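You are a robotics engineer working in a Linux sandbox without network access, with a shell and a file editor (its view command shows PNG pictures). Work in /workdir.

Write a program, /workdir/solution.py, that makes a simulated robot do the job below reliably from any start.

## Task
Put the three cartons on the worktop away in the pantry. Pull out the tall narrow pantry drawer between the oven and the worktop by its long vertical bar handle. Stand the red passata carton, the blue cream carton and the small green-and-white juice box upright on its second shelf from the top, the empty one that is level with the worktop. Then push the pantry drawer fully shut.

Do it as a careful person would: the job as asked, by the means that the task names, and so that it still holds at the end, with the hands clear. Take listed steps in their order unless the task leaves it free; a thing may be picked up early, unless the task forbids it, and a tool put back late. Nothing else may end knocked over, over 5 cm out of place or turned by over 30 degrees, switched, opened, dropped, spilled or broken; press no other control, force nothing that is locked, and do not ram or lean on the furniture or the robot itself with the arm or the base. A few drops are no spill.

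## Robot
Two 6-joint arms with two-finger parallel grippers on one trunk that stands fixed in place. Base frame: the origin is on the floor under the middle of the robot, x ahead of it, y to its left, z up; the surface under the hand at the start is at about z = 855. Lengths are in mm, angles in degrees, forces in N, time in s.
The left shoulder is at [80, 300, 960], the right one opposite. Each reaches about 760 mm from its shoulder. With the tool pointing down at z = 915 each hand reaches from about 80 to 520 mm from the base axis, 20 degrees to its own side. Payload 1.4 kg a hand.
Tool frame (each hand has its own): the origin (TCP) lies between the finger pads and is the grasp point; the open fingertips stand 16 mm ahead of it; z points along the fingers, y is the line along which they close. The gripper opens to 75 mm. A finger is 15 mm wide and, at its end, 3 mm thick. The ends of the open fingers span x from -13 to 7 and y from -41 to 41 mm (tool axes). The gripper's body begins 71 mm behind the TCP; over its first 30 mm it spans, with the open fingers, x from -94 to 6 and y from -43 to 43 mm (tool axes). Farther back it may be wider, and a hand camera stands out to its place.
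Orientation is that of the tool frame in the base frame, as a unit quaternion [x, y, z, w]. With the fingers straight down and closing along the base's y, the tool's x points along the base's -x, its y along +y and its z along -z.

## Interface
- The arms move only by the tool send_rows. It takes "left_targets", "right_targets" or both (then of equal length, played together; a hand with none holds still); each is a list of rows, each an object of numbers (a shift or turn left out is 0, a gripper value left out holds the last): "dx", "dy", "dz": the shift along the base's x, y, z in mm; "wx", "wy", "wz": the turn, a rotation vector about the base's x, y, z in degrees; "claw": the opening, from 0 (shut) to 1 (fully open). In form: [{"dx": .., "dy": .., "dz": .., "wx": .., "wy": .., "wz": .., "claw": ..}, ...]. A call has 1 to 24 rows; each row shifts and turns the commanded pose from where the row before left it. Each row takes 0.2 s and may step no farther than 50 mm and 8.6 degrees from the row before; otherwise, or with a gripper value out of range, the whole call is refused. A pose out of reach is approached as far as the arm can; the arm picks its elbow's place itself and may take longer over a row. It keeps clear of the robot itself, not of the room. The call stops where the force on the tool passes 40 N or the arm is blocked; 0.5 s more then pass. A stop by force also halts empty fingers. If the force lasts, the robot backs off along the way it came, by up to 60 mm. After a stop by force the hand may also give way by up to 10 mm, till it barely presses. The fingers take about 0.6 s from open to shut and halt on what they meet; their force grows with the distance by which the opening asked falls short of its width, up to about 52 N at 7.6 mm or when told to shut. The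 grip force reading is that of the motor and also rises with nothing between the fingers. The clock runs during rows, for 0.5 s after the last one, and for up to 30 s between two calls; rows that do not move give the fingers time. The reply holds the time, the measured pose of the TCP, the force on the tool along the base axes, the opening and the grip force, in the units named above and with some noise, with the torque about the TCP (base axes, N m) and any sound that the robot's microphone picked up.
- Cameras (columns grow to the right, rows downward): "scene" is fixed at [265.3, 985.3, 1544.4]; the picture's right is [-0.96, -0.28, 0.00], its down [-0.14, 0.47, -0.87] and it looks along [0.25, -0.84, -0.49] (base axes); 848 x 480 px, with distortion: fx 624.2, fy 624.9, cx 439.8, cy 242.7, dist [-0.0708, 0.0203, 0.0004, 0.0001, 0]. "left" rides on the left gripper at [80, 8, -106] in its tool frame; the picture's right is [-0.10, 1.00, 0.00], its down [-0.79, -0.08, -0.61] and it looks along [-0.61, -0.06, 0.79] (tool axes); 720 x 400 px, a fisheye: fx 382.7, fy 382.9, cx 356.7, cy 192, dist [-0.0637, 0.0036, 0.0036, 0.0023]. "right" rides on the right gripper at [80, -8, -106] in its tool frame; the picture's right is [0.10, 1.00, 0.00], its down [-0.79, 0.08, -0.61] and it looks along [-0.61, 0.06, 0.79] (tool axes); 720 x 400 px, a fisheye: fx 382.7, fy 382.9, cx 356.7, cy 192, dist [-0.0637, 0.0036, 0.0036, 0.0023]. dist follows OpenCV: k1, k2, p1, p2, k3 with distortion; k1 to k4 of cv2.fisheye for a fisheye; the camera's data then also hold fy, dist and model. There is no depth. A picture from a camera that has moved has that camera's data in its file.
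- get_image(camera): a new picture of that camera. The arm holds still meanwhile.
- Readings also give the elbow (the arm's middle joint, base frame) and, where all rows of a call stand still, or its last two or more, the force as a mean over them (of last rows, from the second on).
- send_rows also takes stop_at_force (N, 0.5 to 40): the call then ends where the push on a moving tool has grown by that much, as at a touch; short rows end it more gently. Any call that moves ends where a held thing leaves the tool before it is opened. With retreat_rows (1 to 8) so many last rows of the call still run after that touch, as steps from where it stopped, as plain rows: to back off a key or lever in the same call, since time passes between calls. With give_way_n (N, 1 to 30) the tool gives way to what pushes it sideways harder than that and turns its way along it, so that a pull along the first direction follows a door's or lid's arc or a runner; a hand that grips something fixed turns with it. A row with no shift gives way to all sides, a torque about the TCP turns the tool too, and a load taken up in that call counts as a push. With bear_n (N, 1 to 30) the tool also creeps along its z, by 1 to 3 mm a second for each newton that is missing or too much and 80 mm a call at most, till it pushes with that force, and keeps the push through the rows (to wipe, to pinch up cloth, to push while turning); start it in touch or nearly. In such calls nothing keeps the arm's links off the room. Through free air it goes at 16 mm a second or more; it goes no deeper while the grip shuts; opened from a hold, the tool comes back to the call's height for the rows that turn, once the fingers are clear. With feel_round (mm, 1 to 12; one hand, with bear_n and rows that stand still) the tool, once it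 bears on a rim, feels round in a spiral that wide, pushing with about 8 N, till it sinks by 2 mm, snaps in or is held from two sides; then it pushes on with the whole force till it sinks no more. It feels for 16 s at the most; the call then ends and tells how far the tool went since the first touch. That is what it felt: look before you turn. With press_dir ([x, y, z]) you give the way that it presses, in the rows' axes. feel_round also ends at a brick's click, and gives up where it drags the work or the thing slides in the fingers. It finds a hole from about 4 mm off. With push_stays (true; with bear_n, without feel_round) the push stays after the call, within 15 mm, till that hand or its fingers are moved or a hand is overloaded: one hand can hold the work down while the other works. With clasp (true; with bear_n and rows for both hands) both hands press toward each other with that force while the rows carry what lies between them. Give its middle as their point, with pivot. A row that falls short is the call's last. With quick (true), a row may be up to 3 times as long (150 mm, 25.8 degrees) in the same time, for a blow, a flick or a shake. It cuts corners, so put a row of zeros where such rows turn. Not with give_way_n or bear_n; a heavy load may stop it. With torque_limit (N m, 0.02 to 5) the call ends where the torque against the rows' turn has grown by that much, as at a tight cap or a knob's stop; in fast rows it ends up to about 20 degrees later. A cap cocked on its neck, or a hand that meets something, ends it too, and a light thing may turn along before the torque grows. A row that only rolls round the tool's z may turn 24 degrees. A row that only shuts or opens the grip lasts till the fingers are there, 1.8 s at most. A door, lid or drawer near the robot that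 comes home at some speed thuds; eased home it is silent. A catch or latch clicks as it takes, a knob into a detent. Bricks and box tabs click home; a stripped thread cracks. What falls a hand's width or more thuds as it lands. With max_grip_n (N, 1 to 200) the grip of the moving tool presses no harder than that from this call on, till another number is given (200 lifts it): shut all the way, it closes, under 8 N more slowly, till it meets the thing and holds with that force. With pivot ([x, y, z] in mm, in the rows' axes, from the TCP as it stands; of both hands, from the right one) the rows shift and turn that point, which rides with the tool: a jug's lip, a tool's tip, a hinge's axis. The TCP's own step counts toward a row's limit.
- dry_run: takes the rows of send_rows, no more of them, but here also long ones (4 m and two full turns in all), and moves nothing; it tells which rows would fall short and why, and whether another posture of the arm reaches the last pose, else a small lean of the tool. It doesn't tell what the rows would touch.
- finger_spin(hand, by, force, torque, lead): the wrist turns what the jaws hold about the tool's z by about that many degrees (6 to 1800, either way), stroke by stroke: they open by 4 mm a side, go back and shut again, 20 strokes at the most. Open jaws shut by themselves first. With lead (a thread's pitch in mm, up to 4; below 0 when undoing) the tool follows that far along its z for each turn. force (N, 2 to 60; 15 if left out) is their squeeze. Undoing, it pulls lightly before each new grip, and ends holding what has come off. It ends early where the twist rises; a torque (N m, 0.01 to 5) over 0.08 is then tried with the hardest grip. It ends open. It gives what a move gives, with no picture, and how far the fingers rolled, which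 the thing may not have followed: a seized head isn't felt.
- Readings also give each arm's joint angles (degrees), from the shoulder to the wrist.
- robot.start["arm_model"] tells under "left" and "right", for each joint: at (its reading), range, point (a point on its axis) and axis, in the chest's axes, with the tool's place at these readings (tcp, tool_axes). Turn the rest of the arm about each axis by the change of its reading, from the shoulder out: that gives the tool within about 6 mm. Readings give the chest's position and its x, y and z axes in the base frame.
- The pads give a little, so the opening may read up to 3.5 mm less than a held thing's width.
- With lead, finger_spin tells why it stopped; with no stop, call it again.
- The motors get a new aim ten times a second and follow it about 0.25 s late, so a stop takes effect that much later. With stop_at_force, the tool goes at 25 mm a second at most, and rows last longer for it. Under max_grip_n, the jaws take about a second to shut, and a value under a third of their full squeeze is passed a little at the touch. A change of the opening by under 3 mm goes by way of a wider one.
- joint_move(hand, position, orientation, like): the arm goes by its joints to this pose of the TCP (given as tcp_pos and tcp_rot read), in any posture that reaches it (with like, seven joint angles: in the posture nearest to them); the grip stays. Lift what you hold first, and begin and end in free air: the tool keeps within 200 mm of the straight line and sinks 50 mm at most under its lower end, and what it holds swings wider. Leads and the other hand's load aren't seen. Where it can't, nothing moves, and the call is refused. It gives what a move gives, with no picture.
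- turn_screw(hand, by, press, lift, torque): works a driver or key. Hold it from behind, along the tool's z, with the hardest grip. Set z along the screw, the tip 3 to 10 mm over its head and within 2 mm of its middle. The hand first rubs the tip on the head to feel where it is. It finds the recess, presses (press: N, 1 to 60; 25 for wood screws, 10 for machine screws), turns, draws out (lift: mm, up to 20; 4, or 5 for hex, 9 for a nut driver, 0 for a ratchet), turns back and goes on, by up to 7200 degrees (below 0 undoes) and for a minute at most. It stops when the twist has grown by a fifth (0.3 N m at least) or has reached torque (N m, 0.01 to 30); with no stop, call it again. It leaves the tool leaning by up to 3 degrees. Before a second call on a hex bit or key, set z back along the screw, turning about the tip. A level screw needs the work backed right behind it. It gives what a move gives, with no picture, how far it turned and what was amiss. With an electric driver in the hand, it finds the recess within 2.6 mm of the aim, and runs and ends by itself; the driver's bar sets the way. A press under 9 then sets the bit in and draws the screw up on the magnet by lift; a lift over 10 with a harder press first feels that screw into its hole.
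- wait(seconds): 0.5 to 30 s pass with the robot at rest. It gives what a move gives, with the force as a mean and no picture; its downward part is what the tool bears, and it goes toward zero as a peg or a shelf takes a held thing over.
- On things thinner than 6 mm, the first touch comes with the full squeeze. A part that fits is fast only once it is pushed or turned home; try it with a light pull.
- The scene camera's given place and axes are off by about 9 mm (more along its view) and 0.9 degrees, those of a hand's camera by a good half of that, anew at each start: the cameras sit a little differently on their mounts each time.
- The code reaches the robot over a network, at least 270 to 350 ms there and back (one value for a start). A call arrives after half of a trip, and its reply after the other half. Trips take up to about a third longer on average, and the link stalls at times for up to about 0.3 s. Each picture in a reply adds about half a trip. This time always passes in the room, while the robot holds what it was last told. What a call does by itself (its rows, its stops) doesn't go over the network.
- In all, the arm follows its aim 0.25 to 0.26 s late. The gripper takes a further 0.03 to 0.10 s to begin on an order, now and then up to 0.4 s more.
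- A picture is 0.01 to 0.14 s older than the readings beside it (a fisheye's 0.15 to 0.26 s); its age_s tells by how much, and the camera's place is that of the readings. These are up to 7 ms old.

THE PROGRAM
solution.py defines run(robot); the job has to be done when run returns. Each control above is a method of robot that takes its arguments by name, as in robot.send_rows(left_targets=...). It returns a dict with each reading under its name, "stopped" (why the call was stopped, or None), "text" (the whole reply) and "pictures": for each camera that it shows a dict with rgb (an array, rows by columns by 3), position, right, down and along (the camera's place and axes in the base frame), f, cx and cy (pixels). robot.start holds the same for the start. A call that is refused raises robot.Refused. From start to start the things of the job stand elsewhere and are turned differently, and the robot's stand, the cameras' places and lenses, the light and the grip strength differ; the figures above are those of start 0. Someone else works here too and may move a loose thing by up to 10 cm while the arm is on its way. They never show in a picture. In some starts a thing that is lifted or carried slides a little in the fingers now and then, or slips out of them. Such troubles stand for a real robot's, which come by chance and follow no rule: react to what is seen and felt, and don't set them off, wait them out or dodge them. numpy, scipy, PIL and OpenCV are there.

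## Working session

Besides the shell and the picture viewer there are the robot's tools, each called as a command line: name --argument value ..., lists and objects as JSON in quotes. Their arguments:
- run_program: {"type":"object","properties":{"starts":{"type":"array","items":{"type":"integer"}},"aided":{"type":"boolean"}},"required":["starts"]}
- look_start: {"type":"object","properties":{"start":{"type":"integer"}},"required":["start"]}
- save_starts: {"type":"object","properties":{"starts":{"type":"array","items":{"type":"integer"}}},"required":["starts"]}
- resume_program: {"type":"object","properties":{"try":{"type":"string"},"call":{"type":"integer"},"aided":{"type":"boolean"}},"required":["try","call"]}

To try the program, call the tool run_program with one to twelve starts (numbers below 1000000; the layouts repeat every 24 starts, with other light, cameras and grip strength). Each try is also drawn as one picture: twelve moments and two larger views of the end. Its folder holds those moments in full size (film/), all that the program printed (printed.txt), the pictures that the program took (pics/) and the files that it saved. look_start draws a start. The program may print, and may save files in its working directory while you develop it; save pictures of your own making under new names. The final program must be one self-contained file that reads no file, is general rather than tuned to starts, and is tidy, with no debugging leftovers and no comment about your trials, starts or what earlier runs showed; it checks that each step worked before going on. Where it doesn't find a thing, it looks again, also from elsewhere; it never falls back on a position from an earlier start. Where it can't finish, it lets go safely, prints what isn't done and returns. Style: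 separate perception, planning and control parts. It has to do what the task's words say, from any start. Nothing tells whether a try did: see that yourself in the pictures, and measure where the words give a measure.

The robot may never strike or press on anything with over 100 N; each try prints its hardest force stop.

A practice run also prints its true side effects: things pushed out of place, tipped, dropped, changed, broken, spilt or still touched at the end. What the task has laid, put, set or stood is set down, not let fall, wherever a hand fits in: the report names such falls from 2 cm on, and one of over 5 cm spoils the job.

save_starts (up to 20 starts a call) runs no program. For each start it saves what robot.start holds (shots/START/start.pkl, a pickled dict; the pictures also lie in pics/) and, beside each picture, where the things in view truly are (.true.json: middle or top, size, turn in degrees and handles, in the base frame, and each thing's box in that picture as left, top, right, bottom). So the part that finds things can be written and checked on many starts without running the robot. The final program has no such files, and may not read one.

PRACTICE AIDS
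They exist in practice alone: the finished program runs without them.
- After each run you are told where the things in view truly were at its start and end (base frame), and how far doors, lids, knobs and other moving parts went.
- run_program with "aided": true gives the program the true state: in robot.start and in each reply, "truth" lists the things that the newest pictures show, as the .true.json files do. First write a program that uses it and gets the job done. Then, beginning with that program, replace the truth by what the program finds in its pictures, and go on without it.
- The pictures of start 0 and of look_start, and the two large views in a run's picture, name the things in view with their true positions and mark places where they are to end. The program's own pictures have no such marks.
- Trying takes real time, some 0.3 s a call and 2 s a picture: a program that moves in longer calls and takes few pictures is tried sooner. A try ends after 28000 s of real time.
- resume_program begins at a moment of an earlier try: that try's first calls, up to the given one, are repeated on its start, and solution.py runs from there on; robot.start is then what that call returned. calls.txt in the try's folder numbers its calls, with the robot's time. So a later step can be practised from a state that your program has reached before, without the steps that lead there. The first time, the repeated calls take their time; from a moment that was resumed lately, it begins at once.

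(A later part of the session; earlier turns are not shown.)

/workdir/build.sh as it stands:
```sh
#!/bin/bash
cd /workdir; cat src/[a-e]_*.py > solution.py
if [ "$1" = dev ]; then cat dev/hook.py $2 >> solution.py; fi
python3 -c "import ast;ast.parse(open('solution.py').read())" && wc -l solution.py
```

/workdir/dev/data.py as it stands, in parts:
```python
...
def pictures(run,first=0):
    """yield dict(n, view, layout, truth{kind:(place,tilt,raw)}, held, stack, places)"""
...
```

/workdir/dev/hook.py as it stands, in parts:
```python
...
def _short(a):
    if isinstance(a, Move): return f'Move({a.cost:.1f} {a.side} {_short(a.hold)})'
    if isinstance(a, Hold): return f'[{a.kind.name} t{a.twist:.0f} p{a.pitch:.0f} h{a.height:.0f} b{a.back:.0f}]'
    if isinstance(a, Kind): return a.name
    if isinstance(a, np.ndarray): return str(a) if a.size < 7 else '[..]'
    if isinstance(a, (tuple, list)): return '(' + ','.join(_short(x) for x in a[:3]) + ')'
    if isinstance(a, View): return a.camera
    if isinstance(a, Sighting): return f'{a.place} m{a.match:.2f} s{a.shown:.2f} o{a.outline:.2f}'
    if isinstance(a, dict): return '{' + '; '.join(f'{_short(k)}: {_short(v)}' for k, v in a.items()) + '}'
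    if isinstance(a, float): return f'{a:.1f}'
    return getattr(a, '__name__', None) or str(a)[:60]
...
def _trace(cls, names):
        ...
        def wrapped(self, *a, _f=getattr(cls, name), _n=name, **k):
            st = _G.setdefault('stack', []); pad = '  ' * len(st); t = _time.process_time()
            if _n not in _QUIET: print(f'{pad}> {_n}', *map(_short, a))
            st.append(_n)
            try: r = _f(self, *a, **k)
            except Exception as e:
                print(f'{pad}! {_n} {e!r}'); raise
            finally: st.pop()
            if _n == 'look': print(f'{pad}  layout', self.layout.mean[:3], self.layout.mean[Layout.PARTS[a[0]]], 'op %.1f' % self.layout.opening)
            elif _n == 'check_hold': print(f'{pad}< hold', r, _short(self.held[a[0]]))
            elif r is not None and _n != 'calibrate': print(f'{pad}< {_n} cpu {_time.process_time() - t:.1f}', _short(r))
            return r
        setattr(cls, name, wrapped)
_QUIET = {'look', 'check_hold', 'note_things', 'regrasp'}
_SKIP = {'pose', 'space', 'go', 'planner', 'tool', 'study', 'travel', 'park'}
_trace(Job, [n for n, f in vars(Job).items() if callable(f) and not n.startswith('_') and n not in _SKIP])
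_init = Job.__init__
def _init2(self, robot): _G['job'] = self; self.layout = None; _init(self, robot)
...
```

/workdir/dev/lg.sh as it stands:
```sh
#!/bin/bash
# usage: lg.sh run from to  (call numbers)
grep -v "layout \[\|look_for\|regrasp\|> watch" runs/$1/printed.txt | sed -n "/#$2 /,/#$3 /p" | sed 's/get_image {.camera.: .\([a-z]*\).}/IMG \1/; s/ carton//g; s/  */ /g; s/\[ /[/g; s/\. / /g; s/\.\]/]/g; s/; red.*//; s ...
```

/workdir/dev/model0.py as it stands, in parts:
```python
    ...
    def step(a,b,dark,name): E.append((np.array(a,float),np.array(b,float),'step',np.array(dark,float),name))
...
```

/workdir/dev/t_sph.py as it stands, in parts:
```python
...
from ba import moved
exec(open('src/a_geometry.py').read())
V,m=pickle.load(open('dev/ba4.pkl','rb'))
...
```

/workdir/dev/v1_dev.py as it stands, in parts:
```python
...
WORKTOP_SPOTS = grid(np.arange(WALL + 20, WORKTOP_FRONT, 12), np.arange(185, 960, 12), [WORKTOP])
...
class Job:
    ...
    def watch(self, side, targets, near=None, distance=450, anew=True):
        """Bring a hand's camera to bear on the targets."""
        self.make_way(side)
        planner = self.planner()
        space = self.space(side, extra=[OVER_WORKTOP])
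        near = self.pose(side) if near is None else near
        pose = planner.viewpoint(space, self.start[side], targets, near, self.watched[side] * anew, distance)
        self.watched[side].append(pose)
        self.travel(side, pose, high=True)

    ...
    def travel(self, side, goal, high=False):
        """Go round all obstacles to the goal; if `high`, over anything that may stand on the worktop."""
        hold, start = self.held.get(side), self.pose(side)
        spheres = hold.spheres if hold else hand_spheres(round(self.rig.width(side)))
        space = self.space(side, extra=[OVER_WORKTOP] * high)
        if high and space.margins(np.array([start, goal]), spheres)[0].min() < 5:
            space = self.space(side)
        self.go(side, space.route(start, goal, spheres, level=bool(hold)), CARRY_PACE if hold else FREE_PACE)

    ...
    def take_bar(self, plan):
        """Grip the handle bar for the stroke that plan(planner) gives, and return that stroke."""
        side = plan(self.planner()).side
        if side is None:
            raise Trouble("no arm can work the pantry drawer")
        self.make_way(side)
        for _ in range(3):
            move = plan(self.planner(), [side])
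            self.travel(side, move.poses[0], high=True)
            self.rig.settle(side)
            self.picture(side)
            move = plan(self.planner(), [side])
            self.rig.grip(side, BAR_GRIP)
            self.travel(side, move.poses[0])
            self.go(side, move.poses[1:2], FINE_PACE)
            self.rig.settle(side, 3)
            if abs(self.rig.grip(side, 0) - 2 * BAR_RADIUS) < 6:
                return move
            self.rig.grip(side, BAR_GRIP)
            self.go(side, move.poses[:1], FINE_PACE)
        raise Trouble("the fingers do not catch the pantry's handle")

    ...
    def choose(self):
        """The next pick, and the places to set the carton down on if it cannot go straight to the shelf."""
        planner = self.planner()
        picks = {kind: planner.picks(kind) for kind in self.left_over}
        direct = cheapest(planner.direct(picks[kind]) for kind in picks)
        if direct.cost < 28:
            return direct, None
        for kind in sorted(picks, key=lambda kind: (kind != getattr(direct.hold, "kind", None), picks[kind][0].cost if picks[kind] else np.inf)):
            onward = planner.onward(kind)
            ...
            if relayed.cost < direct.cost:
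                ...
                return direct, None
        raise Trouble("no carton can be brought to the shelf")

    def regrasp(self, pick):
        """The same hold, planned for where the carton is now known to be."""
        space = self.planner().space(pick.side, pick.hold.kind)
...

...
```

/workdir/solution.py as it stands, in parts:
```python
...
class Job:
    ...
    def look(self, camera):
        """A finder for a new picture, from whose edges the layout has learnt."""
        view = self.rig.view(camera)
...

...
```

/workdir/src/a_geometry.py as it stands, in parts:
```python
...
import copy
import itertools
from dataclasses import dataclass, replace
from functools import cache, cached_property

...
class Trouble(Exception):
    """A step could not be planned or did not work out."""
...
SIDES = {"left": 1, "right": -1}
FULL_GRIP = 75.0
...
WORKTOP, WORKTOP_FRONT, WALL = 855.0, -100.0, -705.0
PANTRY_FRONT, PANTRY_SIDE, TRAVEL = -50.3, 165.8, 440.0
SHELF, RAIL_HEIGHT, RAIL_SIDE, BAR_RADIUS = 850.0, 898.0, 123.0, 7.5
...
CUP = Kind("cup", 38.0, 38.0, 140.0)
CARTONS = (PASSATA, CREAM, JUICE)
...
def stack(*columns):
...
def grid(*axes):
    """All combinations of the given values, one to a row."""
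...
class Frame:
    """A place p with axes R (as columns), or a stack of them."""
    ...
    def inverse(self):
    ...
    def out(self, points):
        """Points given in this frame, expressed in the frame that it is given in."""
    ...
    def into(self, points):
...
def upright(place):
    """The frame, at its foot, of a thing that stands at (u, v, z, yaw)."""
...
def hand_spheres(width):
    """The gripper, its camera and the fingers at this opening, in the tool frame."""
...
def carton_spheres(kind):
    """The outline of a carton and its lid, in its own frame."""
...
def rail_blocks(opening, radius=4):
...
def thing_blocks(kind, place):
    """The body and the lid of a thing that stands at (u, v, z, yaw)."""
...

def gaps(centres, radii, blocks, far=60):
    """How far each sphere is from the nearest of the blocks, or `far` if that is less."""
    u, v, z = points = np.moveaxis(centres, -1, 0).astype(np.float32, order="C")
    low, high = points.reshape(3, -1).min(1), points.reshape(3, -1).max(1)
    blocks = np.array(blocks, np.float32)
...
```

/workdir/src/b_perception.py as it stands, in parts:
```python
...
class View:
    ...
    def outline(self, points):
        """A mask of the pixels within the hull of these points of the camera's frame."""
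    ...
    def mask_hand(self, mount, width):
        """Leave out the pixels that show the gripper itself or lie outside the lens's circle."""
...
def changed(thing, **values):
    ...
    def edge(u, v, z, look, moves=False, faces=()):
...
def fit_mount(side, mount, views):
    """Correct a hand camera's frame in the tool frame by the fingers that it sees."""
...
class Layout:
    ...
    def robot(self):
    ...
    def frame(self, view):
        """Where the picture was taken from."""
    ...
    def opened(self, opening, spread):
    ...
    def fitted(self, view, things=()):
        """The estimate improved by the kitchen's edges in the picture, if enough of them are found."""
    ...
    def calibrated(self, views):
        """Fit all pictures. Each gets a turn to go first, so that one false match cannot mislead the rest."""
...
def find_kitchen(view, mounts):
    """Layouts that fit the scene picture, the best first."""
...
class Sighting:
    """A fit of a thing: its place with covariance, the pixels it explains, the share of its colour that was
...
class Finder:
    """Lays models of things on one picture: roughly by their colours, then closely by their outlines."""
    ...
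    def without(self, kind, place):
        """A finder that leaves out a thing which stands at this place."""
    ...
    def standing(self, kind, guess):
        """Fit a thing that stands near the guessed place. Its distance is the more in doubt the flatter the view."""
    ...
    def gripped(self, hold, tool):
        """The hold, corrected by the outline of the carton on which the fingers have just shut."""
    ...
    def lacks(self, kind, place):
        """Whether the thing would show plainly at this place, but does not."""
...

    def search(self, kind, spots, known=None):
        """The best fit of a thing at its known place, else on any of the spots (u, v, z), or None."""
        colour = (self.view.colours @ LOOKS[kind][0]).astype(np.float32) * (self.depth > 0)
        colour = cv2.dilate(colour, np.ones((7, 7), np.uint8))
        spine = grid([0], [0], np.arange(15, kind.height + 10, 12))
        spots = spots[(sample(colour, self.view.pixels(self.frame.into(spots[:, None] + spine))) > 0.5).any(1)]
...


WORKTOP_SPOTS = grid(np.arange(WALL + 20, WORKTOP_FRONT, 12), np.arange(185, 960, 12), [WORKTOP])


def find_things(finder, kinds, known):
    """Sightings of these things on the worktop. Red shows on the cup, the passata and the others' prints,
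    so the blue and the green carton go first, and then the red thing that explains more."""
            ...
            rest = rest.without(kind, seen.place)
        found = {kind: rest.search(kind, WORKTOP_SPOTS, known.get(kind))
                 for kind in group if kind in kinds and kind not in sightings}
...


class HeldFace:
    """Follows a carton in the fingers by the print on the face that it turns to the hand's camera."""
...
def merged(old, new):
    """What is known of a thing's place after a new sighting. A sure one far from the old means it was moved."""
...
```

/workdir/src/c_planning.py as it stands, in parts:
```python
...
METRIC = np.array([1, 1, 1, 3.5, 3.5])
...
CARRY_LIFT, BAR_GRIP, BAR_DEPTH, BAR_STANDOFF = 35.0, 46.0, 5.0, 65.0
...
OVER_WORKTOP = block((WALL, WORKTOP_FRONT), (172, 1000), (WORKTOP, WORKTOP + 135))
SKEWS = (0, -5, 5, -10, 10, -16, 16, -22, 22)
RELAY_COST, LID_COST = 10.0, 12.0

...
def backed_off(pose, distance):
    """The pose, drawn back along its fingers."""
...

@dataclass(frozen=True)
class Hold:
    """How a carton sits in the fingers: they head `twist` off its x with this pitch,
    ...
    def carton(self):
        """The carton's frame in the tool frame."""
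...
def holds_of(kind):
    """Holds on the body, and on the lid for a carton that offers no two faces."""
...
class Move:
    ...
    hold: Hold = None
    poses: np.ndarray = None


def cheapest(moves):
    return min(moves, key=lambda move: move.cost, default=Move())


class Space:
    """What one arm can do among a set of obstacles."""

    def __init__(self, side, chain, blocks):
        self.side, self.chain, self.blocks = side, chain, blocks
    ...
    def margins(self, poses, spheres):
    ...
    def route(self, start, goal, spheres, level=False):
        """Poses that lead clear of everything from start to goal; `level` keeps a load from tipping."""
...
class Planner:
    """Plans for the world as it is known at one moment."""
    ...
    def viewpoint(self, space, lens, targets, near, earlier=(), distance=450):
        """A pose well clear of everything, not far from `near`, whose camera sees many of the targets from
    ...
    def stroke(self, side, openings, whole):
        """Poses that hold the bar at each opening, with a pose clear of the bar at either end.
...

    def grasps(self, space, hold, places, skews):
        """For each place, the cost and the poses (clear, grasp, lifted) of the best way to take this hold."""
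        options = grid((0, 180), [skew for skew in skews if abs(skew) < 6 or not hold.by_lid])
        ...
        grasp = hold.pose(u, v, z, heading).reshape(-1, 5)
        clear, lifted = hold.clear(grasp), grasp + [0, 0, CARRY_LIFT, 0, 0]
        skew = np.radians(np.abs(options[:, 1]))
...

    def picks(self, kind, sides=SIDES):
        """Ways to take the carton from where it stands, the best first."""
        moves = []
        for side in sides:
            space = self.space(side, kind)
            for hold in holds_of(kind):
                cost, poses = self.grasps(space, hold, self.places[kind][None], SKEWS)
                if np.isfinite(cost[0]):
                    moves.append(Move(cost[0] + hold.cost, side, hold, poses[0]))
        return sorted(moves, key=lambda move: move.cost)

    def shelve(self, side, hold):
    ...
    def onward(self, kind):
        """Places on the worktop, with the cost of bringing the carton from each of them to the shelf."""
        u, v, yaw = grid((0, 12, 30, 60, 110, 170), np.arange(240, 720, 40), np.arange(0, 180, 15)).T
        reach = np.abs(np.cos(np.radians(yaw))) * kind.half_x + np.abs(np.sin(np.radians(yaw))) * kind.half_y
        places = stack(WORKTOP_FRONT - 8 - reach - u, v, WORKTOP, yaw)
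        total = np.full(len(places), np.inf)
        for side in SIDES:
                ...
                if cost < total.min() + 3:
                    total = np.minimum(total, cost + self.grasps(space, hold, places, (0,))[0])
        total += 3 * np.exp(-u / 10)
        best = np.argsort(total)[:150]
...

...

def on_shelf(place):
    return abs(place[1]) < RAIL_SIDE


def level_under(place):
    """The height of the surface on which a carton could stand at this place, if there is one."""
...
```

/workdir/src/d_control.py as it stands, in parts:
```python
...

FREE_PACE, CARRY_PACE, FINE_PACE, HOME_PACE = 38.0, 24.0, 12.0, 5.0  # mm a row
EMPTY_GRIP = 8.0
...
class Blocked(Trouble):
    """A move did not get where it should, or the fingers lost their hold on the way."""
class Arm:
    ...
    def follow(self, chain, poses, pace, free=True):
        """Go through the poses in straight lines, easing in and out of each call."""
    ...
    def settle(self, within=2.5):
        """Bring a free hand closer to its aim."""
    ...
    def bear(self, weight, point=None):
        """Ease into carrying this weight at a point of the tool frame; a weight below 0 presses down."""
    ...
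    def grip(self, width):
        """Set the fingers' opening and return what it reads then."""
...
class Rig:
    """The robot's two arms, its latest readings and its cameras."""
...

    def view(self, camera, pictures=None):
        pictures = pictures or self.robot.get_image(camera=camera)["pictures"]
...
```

```bash
cd /workdir && cp -r src dev/src_v3a && python3 - <<'EOF'
import re
def sub(path, old, new, count=1):
    s=open(path).read(); assert old in s, (path, old); open(path,'w').write(s.replace(old,new,count))
G,B,C,D,E=[f'src/{n}.py' for n in ('a_geometry','b_perception','c_planning','d_control','e_job')]
sub(G,'import itertools\n','import itertools\nfrom contextlib import suppress\n')
s=open(C).read(); i=s.index('def on_shelf'); tail=s[i:]; open(C,'w').write(s[:i])
sub(G,'def gaps(centres', tail.rstrip('\n')+'\n\n\ndef gaps(centres')
# planning
sub(C,'''    def grasps(self, space, hold, places, skews):
        """For each place,''','''    def grasps(self, space, hold, places, skews=(0,), lift=(0, 0, CARRY_LIFT)):
        """For each place,''')
sub(C,'grasp + [0, 0, CARRY_LIFT, 0, 0]','grasp + [*lift, 0, 0]')
sub(C,'''    def picks(self, kind, sides=SIDES):
        """Ways to take the carton from where it stands, the best first."""
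        moves = []
        for side in sides:
            space = self.space(side, kind)
            for hold in holds_of(kind):
                cost, poses = self.grasps(space, hold, self.places[kind][None], SKEWS)
                if np.isfinite(cost[0]):
                    moves.append(Move(cost[0] + hold.cost, side, hold, poses[0]))
        return sorted(moves, key=lambda move: move.cost)
''','''    def picks(self, kind, sides=SIDES, holds=None):
        """Ways to take the carton from where it stands and lift it clear of what it touches, the best first."""
        moves, place, spheres = [], self.places[kind], carton_spheres(kind)
        lifts = grid((0, -14, 14), (0, -14, 14), [CARRY_LIFT])
        for side in sides:
            space = self.space(side, kind)
            room = gaps(upright(place).out(spheres[:, :3]) + lifts[:, None], spheres[:, 3], space.blocks, 14).min(1)
            lift = lifts[np.argmax(room - np.linalg.norm(lifts[:, :2], axis=1) / 10)]
            for hold in holds or holds_of(kind):
                cost, poses = self.grasps(space, hold, place[None], SKEWS, lift)
                if np.isfinite(cost[0]):
                    moves.append(Move(cost[0] + hold.cost, side, hold, poses[0]))
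        return sorted(moves, key=lambda move: move.cost)
''')
sub(C,'''        u, v, yaw = grid((0, 12, 30, 60, 110, 170), np.arange(240, 720, 40), np.arange(0, 180, 15)).T
        reach = np.abs(np.cos(np.radians(yaw))) * kind.half_x + np.abs(np.sin(np.radians(yaw))) * kind.half_y
        places = stack(WORKTOP_FRONT - 8 - reach - u, v, WORKTOP, yaw)
        total''','''        places, risks = worktop_places(kind)
        total''')
sub(C,'self.grasps(space, hold, places, (0,))[0])\n        total += 3 * np.exp(-u / 10)','self.grasps(space, hold, places)[0])\n        total += risks')
sub(C,'hold, places, (0,))\n        i = np.argmin(cost + costs)','hold, places)\n        i = np.argmin(cost + costs)')
sub(C,'''@dataclass
class Move:''','''def worktop_places(kind):
    """Places along the worktop's front to set a carton down on, and a cost for being near the edge."""
    inset, v, yaw = grid((0, 12, 30, 60, 110, 170), np.arange(240, 720, 40), np.arange(0, 180, 15)).T
    reach = np.abs(np.cos(np.radians(yaw))) * kind.half_x + np.abs(np.sin(np.radians(yaw))) * kind.half_y
    return stack(WORKTOP_FRONT - 8 - reach - inset, v, WORKTOP, yaw), 3 * np.exp(-inset / 10)


@dataclass
class Move:''')
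sub(C,'''    poses: np.ndarray = None

''','''    poses: np.ndarray = None

    @property
    def possible(self):
        return np.isfinite(self.cost)

    @property
    def style(self):
        return self.side, self.hold.kind, self.hold.twist, self.hold.pitch

''')
sub(C,'RELAY_COST, LID_COST = 10.0, 12.0','RELAY_COST, LID_COST, EASY_COST = 10.0, 12.0, 28.0')
s=open(C).read().rstrip('\n')+'''

    def next_pick(self, kinds, missed):
        """The best pick of any of these cartons in a style that has not missed, and the places
        to set the carton down on if it cannot go straight to the shelf."""
        picks = {kind: [pick for pick in self.picks(kind) if pick.style not in missed] for kind in kinds}
        direct = {kind: self.direct(picks[kind]) for kind in kinds}
        for kind in sorted(kinds, key=lambda kind: (direct[kind].cost, cheapest(picks[kind]).cost)):
            if picks[kind] and direct[kind].cost > EASY_COST:
                onward = self.onward(kind)
                relayed = self.relayed(picks[kind], onward)
                if relayed.cost < direct[kind].cost:
                    return relayed, onward
            if direct[kind].possible:
                return direct[kind], None
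        return Move(), None


'''
open(C,'w').write(s)
# perception
sub(B,'''WORKTOP_SPOTS = grid(np.arange(WALL + 20, WORKTOP_FRONT, 12), np.arange(185, 960, 12), [WORKTOP])
''','''def spots_for(place):
    """Where a thing may stand that was last known at this place, or never seen."""
    if place is not None and on_shelf(place):
        return grid(place[0] + np.arange(-96, 97, 12), np.arange(-96, 97, 12), [SHELF])
    return grid(np.arange(WALL + 20, WORKTOP_FRONT, 12), np.arange(185, 960, 12), [WORKTOP])
''')
sub(B,'"""Sightings of these things on the worktop. Red shows','"""Sightings of these things. Red shows')
sub(B,'rest.search(kind, WORKTOP_SPOTS, known.get(kind))','rest.search(kind, known.get(kind))')
sub(B,'''    def search(self, kind, spots, known=None):
        """The best fit of a thing at its known place, else on any of the spots (u, v, z), or None."""
''','''    def search(self, kind, known=None):
        """The best fit of a thing at its known place, else anywhere on the same surface, or None."""
''')
sub(B,'spine = grid([0], [0], np.arange(15, kind.height + 10, 12))','spots, spine = spots_for(known), grid([0], [0], np.arange(15, kind.height + 10, 12))')
EOF
cat > src/e_job.py <<'EOF'
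# ======================================================================================================
# The job
# ======================================================================================================

PANTRY_MARKS = grid([PANTRY_FRONT + 10], (-230, -145, 0, 165), (880, 1100, 1440))
CORNER_MARKS = np.array([(0, 0, 750), (0, 0, 1000), (-40, 160, 750), (-40, 160, 1000), (-40, -145, 875),
                         (-90, 180, 860), (-90, 400, 860), (-90, 400, 677), (-350, 180, 865)], float)
WORKTOP_MARKS = grid((-480, -360, -240, -130), (210, 330, 450, 570, 690), [WORKTOP + 60])
MARKS_AROUND = grid((-50, 0, 50), (-50, 0, 50), (20, 120))
LANDING_PUSH, CATCH_REACH, SHUT_WITHIN = 3.0, 40.0, 6.0


def other_side(side):
    return "left" if side == "right" else "right"


class Job:
    """The steps of the job and what is known so far. A step that may have to be repeated says whether it is done."""

    def __init__(self, robot):
        self.rig = Rig(robot)
        self.arms = self.rig.arms
        self.start = {camera: self.rig.view(camera, robot.start["pictures"]) for camera in ("scene", *SIDES)}
        self.layout, self.things, self.doubted, self.lost = None, {}, set(), set()
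        self.held, self.faces, self.missed = {}, {}, set()
        self.parked, self.watched = set(), {side: [] for side in SIDES}

    # ---- looking

    @property
    def places(self):
        return {kind: seen.place for kind, seen in self.things.items()}

    @property
    def left_over(self):
        return [kind for kind in CARTONS if not (self.known(kind) and on_shelf(self.places[kind]))]

    def known(self, kind):
        return kind in self.things and kind not in self.doubted

    def planner(self):
        return Planner(self.layout, self.places)

    def look(self, camera):
        """A finder for a new picture, from whose edges the layout has learnt."""
        view = self.rig.view(camera)
        if camera != "scene":
            view.mask_hand(self.layout.mounts[camera], self.arms[camera].width)
        return self.study(view)

    def study(self, view):
        background = view
        if view.camera in self.held:
            load = self.layout.mounts[view.camera].into(self.held[view.camera].load()[:, :3])
            background = changed(view, free=view.free * ~view.outline(load))
        blocks = [row for kind, place in self.places.items() for row in thing_blocks(kind, place)]
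        self.layout = self.layout.fitted(background, blocks)
        screens = self.layout.screens(view) + rail_blocks(self.layout.opening, 10)
        return Finder(view, self.layout.frame(view), screens)

    def note_things(self, finder):
        """Update the cup and the cartons still to be dealt with from a picture, and return their sightings."""
        held = [hold.kind for hold in self.held.values()]
        kinds = [kind for kind in (*self.left_over, CUP) if kind not in held]
        sightings = find_things(finder, kinds, self.places)
        for kind in kinds:
            alone = finder
            for other, place in self.places.items():
                alone = alone if other == kind else alone.without(other, place)
            if kind in self.things and not on_shelf(self.places[kind]) and alone.lacks(kind, self.places[kind]):
                del self.things[kind]
            if kind in sightings:
                self.things[kind] = merged(self.things[kind] if self.known(kind) else None, sightings[kind])
                self.doubted.discard(kind)
                self.lost.discard(kind)
        return sightings

    def watch(self, side, targets, near=None, distance=450, anew=True):
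        """Bring a hand's camera to bear on the targets."""
        self.park(other_side(side))
        space = self.space(side, extra=[OVER_WORKTOP])
        near = self.pose(side) if near is None else near
        pose = self.planner().viewpoint(space, self.start[side], targets, near, self.watched[side] * anew, distance)
        self.watched[side].append(pose)
        self.travel(side, pose, high=True)

    # ---- moving about

    def pose(self, side):
        chain = self.layout.chain(side)
        return chain.pose(chain.tool(self.arms[side].aim))

    def tool(self, side):
        return self.layout.chain(side).tool(self.arms[side].readings)

    def space(self, side, extra=()):
        other = other_side(side)
        arm = self.layout.chain(other).blocks(self.arms[other].readings)
        return self.planner().space(side, extra=[*extra, *arm])

    def go(self, side, poses, pace, free=True):
        self.parked.discard(side)
        self.arms[side].follow(self.layout.chain(side), poses, pace, free)

    def travel(self, side, goal, high=False):
        """Go round all obstacles to the goal; if `high`, over anything that may stand on the worktop."""
        hold, start = self.held.get(side), self.pose(side)
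        spheres = hold.spheres if hold else hand_spheres(round(self.arms[side].width))
        space = self.space(side, extra=[OVER_WORKTOP] * high)
        if high and space.margins(np.array([start, goal]), spheres)[0].min() < 5:
            space = self.space(side)
        self.go(side, space.route(start, goal, spheres, level=bool(hold)), CARRY_PACE if hold else FREE_PACE)

    def park(self, side):
        if side not in self.parked:
            self.travel(side, self.planner().park(side), high=True)
            self.parked.add(side)

    # ---- finding everything

    def get_bearings(self):
        """Recognise the kitchen, and lift both hands over what stands on the worktop."""
        mounts = {side: self.arms[side].tool.inverse() @ self.start[side].given for side in SIDES}
        for side in SIDES:
            self.start[side].mask_hand(mounts[side], FULL_GRIP)
        guesses = find_kitchen(self.start["scene"], mounts)[:5]
        self.layout = max(guesses, key=lambda guess: guess.fitted(self.start["right"]).score)
        for side in SIDES:
            self.go(side, self.pose(side) + [[0, 0, 90, 0, 0], [0, 0, 170, 0, -32]], CARRY_PACE)
        self.parked.add("right")
        return True

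    def survey(self):
        """Learn the errors of both arms from views of the kitchen, and note what stands on the worktop."""
        self.calibrate("left", [PANTRY_MARKS, CORNER_MARKS] * 2)
        views = self.calibrate("right", [WORKTOP_MARKS, PANTRY_MARKS, CORNER_MARKS, WORKTOP_MARKS])
        self.park("right")
        self.note_things(self.look("scene"))
        for view in (views[0], views[-1]):
            self.note_things(self.study(view))
        return True

    def calibrate(self, side, subjects):
        views = []
        for targets in subjects:
            self.watch(side, targets)
            views.append(self.rig.view(side))
        mount = self.layout.mounts[side] = fit_mount(side, self.layout.mounts[side], views)
        for view in views + [self.start[side]]:
            view.mask_hand(mount, FULL_GRIP)
        self.layout = self.layout.calibrated(views + [self.start[side]])
        return views

    def look_for(self, kind):
        """Look for a carton where it was last known to be, then all over the worktop, from several sides."""
        busy = "right" if "left" in self.parked else "left"
        for attempt, side in enumerate((busy, "right", "right", "left", "right")):
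            place = self.places.get(kind)
            if place is not None and (attempt == 0 or on_shelf(place)):
                self.watch(side, place[:3] + MARKS_AROUND, distance=330)
            else:
                self.watch(side, WORKTOP_MARKS)
            for camera in (side, "scene"):
                self.note_things(self.look(camera))
                if self.known(kind):
                    return
        self.lost.add(kind)

    def locate(self):
        """Find the cartons whose places are unknown or in doubt. Returns those that stand on the worktop."""
        for kind in CARTONS:
            if not self.known(kind) and kind not in self.lost:
                self.look_for(kind)
        return [kind for kind in self.left_over if self.known(kind)]

    # ---- the drawer

    def take_bar(self, plan):
        """Grip the handle bar for the stroke that plan(planner) gives, and return that stroke."""
        move = plan(self.planner())
        if not move.possible:
            raise Trouble("no arm can work the pantry drawer")
        side, arm = move.side, self.arms[move.side]
        self.park(other_side(side))
        self.travel(side, move.poses[0], high=True)
        arm.grip(BAR_GRIP)
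        self.look(side)
        move = plan(self.planner(), [side])
        if not move.possible:
            raise Trouble(f"the {side} arm cannot work the pantry drawer")
        self.travel(side, move.poses[0])
        with suppress(Blocked):
            self.go(side, move.poses[1:2], FINE_PACE)
            arm.settle(4)
            if abs(arm.grip(0) - 2 * BAR_RADIUS) < 6:
                return move
        arm.grip(BAR_GRIP)
        self.go(side, move.poses[:1], FINE_PACE)
        self.layout = self.layout.opened(self.layout.opening, 25)
        self.look(side)
        raise Trouble("the fingers did not catch the pantry's handle")

    def slide_drawer(self, side, poses):
        """Move the drawer by its bar, slowly near its catch. Then let go and measure how far it is open."""
        arm, before = self.arms[side], self.layout.opening
        with suppress(Blocked):
            for slow, stretch in itertools.groupby(poses, key=lambda pose: pose[0] < CATCH_REACH):
                self.go(side, list(stretch), HOME_PACE if slow else DRAWER_PACE, free=False)
        bar = (self.tool(side) @ Frame((0, 0, -BAR_DEPTH))).p
        self.layout = self.layout.opened(max(bar[0], 0), 40 if arm.empty else 8)
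        for seen in self.things.values():
            seen.place[0] += on_shelf(seen.place) * (self.layout.opening - before)
        arm.grip(BAR_GRIP)
        self.go(side, backed_off(self.pose(side), BAR_STANDOFF), FINE_PACE)
        self.look(side)
        self.look("scene")

    def open_pantry(self):
        move = self.take_bar(Planner.pull)
        self.slide_drawer(move.side, move.poses[2:-1])
        return self.layout.opening > move.poses[-2, 0] - 35

    def shut_pantry(self):
        move = self.take_bar(Planner.push)
        self.slide_drawer(move.side, [*move.poses[2:-1], move.poses[-2] - [6, 0, 0, 0, 0]])
        return self.layout.opening < SHUT_WITHIN

    # ---- the cartons

    def replanned(self, pick):
        """The same hold, planned for where the carton is now known to be."""
        kind = pick.hold.kind
        return cheapest(self.planner().picks(kind, [pick.side], [pick.hold]) if kind in self.things else [])

    def approach(self, pick):
        """Come up to the carton, looking on the way, and return the corrected pick."""
        side, kind = pick.side, pick.hold.kind
        worst = self.replanned(pick).cost + 8
        self.watch(side, self.places[kind][:3] + MARKS_AROUND, pick.poses[0] + [0, 0, 100, 0, 15], 280, anew=False)
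        self.arms[side].grip(pick.hold.opening)
        self.note_things(self.look(side))
        for _ in range(3):
            pick = self.replanned(pick)
            if pick.cost > worst:
                break
            self.travel(side, pick.poses[0])
            if kind not in self.note_things(self.look(side)):
                self.doubted.add(kind)
                break
            final = self.replanned(pick)
            if final.cost <= worst and np.linalg.norm((final.poses[0] - self.pose(side)) * METRIC) < 25:
                return final
        raise Trouble(f"the {kind.name} does not stand as expected")

    def take(self, pick):
        """Shut the fingers on the carton, note how it sits in them and lift it."""
        side, hold, arm = pick.side, pick.hold, self.arms[pick.side]
        clear, grasp, lifted = pick.poses
        try:
            self.go(side, [clear, grasp + hold.rise], FINE_PACE)
            arm.settle()
            if hold.by_lid:
                self.go(side, [grasp], HOME_PACE, free=False)
            if abs(arm.grip(0) - hold.width - 2) > 7:
                raise Blocked(f"the fingers did not catch the {hold.kind.name} as planned")
        except Blocked:
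            self.doubted.add(hold.kind)
            arm.grip(hold.opening)
            self.go(side, [self.pose(side) + hold.rise, clear], FINE_PACE)
            raise
        place = self.things.pop(hold.kind).place
        self.held[side] = hold = replace(hold, twist=grasp[3] - place[3]) if hold.by_lid else hold
        finder = self.look(side)
        self.held[side] = hold = finder.gripped(hold, self.tool(side))
        self.faces[side] = HeldFace(finder, self.layout.mounts[side], hold)
        arm.bear(hold.kind.weight, hold.carton().out(np.array([[0, 0, hold.kind.height / 2]]))[0])
        self.go(side, [lifted], FINE_PACE)
        arm.settle(5)
        self.has_slid(side)

    def has_slid(self, side):
        """Look how the carton sits in the fingers. Returns whether it has slid by enough to need a new plan."""
        hold = self.held[side]
        found, match = self.faces[side].follow(self.look(side), hold)
        if match > 0.45 and np.linalg.norm(found.load() - hold.load(), axis=1).max() > 4:
            self.held[side] = found
        return self.held[side] is found

    def stand(self, side, level):
        """Lower the held carton until the surface at this level takes its weight, and let go."""
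        arm = self.arms[side]
        self.has_slid(side)
        hold, pose = self.held[side], self.pose(side)
        self.go(side, [hold.pose(*hold.place(pose)[:2], level, pose[3])], HOME_PACE, free=False)
        arm.bear(-LANDING_PUSH)
        for _ in range(4):
            pose = self.pose(side)
            sunk = pose[2] - self.tool(side).p[2]
            if abs(sunk) < 3:
                break
            self.go(side, [pose - [0, 0, sunk, 0, 0]], HOME_PACE, free=False)
        arm.bear(0)
        self.release(side, level)

    def release(self, side, level):
        """Open the fingers, draw back and see whether the carton stands at this level."""
        hold, pose = self.held.pop(side), self.pose(side)
        place = hold.place(pose)
        place[2] = level
        self.things[hold.kind] = Sighting(place, np.diag([25.0, 25, 1, 16]))
        self.doubted.add(hold.kind)
        self.arms[side].grip(hold.release)
        self.go(side, [pose + hold.rise, hold.clear(pose)], FINE_PACE)
        seen = self.look(side).standing(hold.kind, place)
        if seen.outline > 0.6:
            self.things[hold.kind] = merged(self.things[hold.kind], seen)
            self.doubted.discard(hold.kind)

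    def shelve(self, side):
        """Stand the held carton on the shelf, or set it aside if that cannot be done with the way it is held."""
        for _ in range(4):
            move = self.planner().shelve(side, self.held[side])
            if not move.possible:
                break
            self.travel(side, move.poses[0])
            if not self.has_slid(side):
                self.go(side, move.poses[:1], FINE_PACE)
                self.arms[side].settle()
                self.go(side, move.poses[1:4], FINE_PACE * 0.8)
                return self.stand(side, SHELF)
        return self.set_aside(side, self.planner().onward(self.held[side].kind))

    def set_aside(self, side, preferred=None):
        """Stand the held carton on the worktop, on one of the preferred places if it can be done."""
        hold, planner = self.held[side], self.planner()
        for places in filter(None, (preferred, worktop_places(hold.kind))):
            move = planner.set_aside(side, hold, places)
            if move.possible:
                self.travel(side, move.poses[0])
                self.arms[side].settle()
                return self.stand(side, WORKTOP)
        raise Trouble(f"there is no free place to set the {hold.kind.name} down")

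    def resume(self, side):
        """Go on with a carton whose way was cut short: it may have slid, hang by its lid or be gone."""
        hold, pose, arm = self.held[side], self.pose(side), self.arms[side]
        level = level_under(hold.place(pose))
        if arm.empty:
            return self.release(side, level or WORKTOP)
        if arm.width < hold.width - 4:
            self.held[side] = replace(hold, pitch=pose[4], height=hold.kind.height + 12, back=5, by_lid=True)
        self.has_slid(side)
        return self.stand(side, level) if level else self.shelve(side)

    def move_cartons(self):
        """Bring one carton a stage nearer to the shelf."""
        for side in list(self.held):
            self.resume(side)
        kinds = self.locate()
        if not kinds:
            return True
        pick, onward = self.planner().next_pick(kinds, self.missed)
        if not pick.possible:
            self.doubted.update(kinds)
            self.missed.clear()
            raise Trouble("no carton can be brought to the shelf")
        self.missed.add(pick.style)
        self.take(self.approach(pick))
        self.missed.clear()
        if onward:
            self.set_aside(pick.side, onward)
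        else:
            self.shelve(pick.side)
        return False

    # ---- finishing

    def empty_hands(self):
        for side in list(self.held):
            self.set_aside(side)
        return True

    def check_shelf(self):
        """See once more that the cartons stand upright on the shelf."""
        self.doubted.update(kind for kind, place in self.places.items() if on_shelf(place))
        self.locate()
        return True

    def stand_back(self):
        for side in SIDES:
            self.park(side)
        return True

    def not_done(self):
        faults = [f"the {kind.name} was not seen upright on the shelf" for kind in self.left_over]
        if self.layout is not None and self.layout.opening >= SHUT_WITHIN:
            faults.append("the pantry is not shut")
        return faults


def persist(step, attempts):
    """Repeat a step until it says that it is done, and return whether it got there."""
    for _ in range(attempts):
        try:
            if step():
                return True
        except Trouble as trouble:
            print(f"Trouble: {trouble}.")
    return False


def run(robot):
    job = Job(robot)
    if persist(job.get_bearings, 1):
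        if persist(job.survey, 3) and persist(job.open_pantry, 5):
            persist(job.move_cartons, 24)
            if persist(job.empty_hands, 3):
                persist(job.check_shelf, 2)
                persist(job.shut_pantry, 5)
        persist(job.stand_back, 3)
    faults = job.not_done()
    print(f"Not done: {'; '.join(faults)}." if faults else "The three cartons are put away and the pantry is shut.")
EOF
python3 - <<'EOF'
def sub(path, old, new, count=1):
    s=open(path).read(); assert old in s, (path, old); open(path,'w').write(s.replace(old,new,count))
sub('/workdir/src/d_control.py','FREE_PACE, CARRY_PACE, FINE_PACE, HOME_PACE = 38.0, 24.0, 12.0, 5.0  # mm a row','FREE_PACE, CARRY_PACE, DRAWER_PACE, FINE_PACE, HOME_PACE = 38.0, 24.0, 17.0, 12.0, 5.0  # mm a row')
H='/workdir/dev/hook.py'
sub(H,"elif _n == 'check_hold'","elif _n == 'has_slid'")
sub(H,"{'look', 'check_hold', 'note_things', 'regrasp'}","{'look', 'has_slid', 'note_things', 'replanned'}")
sub(H,"_SKIP = {'pose',","_SKIP = {'known', 'pose',")
sub(H,"_init = Job.__init__","_trace(Planner, ['next_pick'])\n_init = Job.__init__")
sub(H,"    if isinstance(a, float)","    if isinstance(a, set): return '{%d}' % len(a)\n    if isinstance(a, float)")
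sub('/workdir/dev/lg.sh','look_for\\|regrasp','replanned')
EOF
cat > dev/t_choose.py <<'EOF'
# t_choose.py run:n : what would next_pick() do from the logged state
from data import *
for a in sys.argv[1:]:
    run,n=a.split(':'); run=run if 'start' in run else run.replace('_','_start'); d=next(pictures(run,int(n))); P=Planner(d['layout'],d['places'])
    t=time.time(); print({k.name:p for k,p in d['places'].items()}); left=[k for k in CARTONS if k in d['places'] and not on_shelf(d['places'][k])]
    for k in left: print(k.name,[(round(m.cost),m.side[0],m.hold.twist,m.hold.pitch,m.hold.height) for m in P.picks(k)[:6]])
    m,o=P.next_pick(left,set()); print(a,m.cost,m.side,m.hold,m.poses,time.time()-t)
EOF
grep -n "WORKTOP_SPOTS" dev/*.py | grep -v v1_dev | head; python3 dev/t_choose.py 008_0:137 008_23:91; ./build.sh dev; cat dev/t_kitchen.py
```

```text
{'passata carton': array([-144.9,  203.6,  855. ,  129.7]), 'cup': array([-535.8,  543. ,  855. ,   -1.2]), 'juice box': array([  16.4,   59.2,  850. , -108.7]), 'cream carton': array([ 104.9,   51.5,  850. , -199.8])}
passata carton [(19, 'r', 135, 10, 132.0), (19, 'r', 135, 0, 130.0), (20, 'r', 120, 10, 132.0), (20, 'r', 120, 0, 130.0), (21, 'r', 150, 0, 130.0), (22, 'r', 105, 0, 130.0)]
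008_0:137 39.0157554305025 right Hold(kind=Kind(name='passata carton', half_x=36.0, half_y=21.0, height=120.0, weight=5.2), twist=120, pitch=10, height=132.0, back=0, by_lid=True) [[-120.9  268.3 1013.2 -110.3   10. ]
 [-144.9  203.6  987.  -110.3   10. ]
 [-144.9  217.6 1022.  -110.3   10. ]] 11.934027910232544
{'cream carton': array([-342.2,  251.7,  855. ,  111. ]), 'cup': array([-495.2,  461.5,  855. ,    0.4]), 'juice box': array([ 163.4,   74.2,  850. , -179.8]), 'passata carton': array([241. ,  66.3, 850. , -89.8])}
cream carton [(22, 'r', 120, -4, 129.2), (24, 'r', 105, -4, 129.2)]
008_23:91 41.07052922808097 right Hold(kind=Kind(name='cream carton', half_x=26.0, half_y=26.0, height=120.0, weight=3.0), twist=120, pitch=-4, height=129.2, back=7, by_lid=True) [[-293.8  311.4  993.3 -129.    -4. ]
 [-337.8  257.2  984.2 -129.    -4. ]
 [-337.8  257.2 1019.2 -129.    -4. ]] 15.933084487915039
2159 solution.py
from lib import *
for n in map(int,sys.argv[1:]):
    s=start(n); t=time.time(); v=mkview('scene',s['pictures']['scene'],s)
    Ls=find_kitchen(v,mounts_of(s)); e=[L.mean[:3]-stand_of(n) for L in Ls]
    wrong=[L.score for L in Ls if np.abs((L.mean[:3]-Ls[0].mean[:3])*[1,1,10]).max()>30]
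    print(n,'err',e[0],'score',round(Ls[0].score),'next',round(wrong[0]) if wrong else None,'nright',len(Ls)-len(wrong),'found %.2f'%Ls[0].fitted(v)[1],'sd',np.sqrt(np.diag(Ls[0].cov))[:3],np.round(kitchen_yaws(v)),'%.1fs'%(time.time()-t),flush=True)
```

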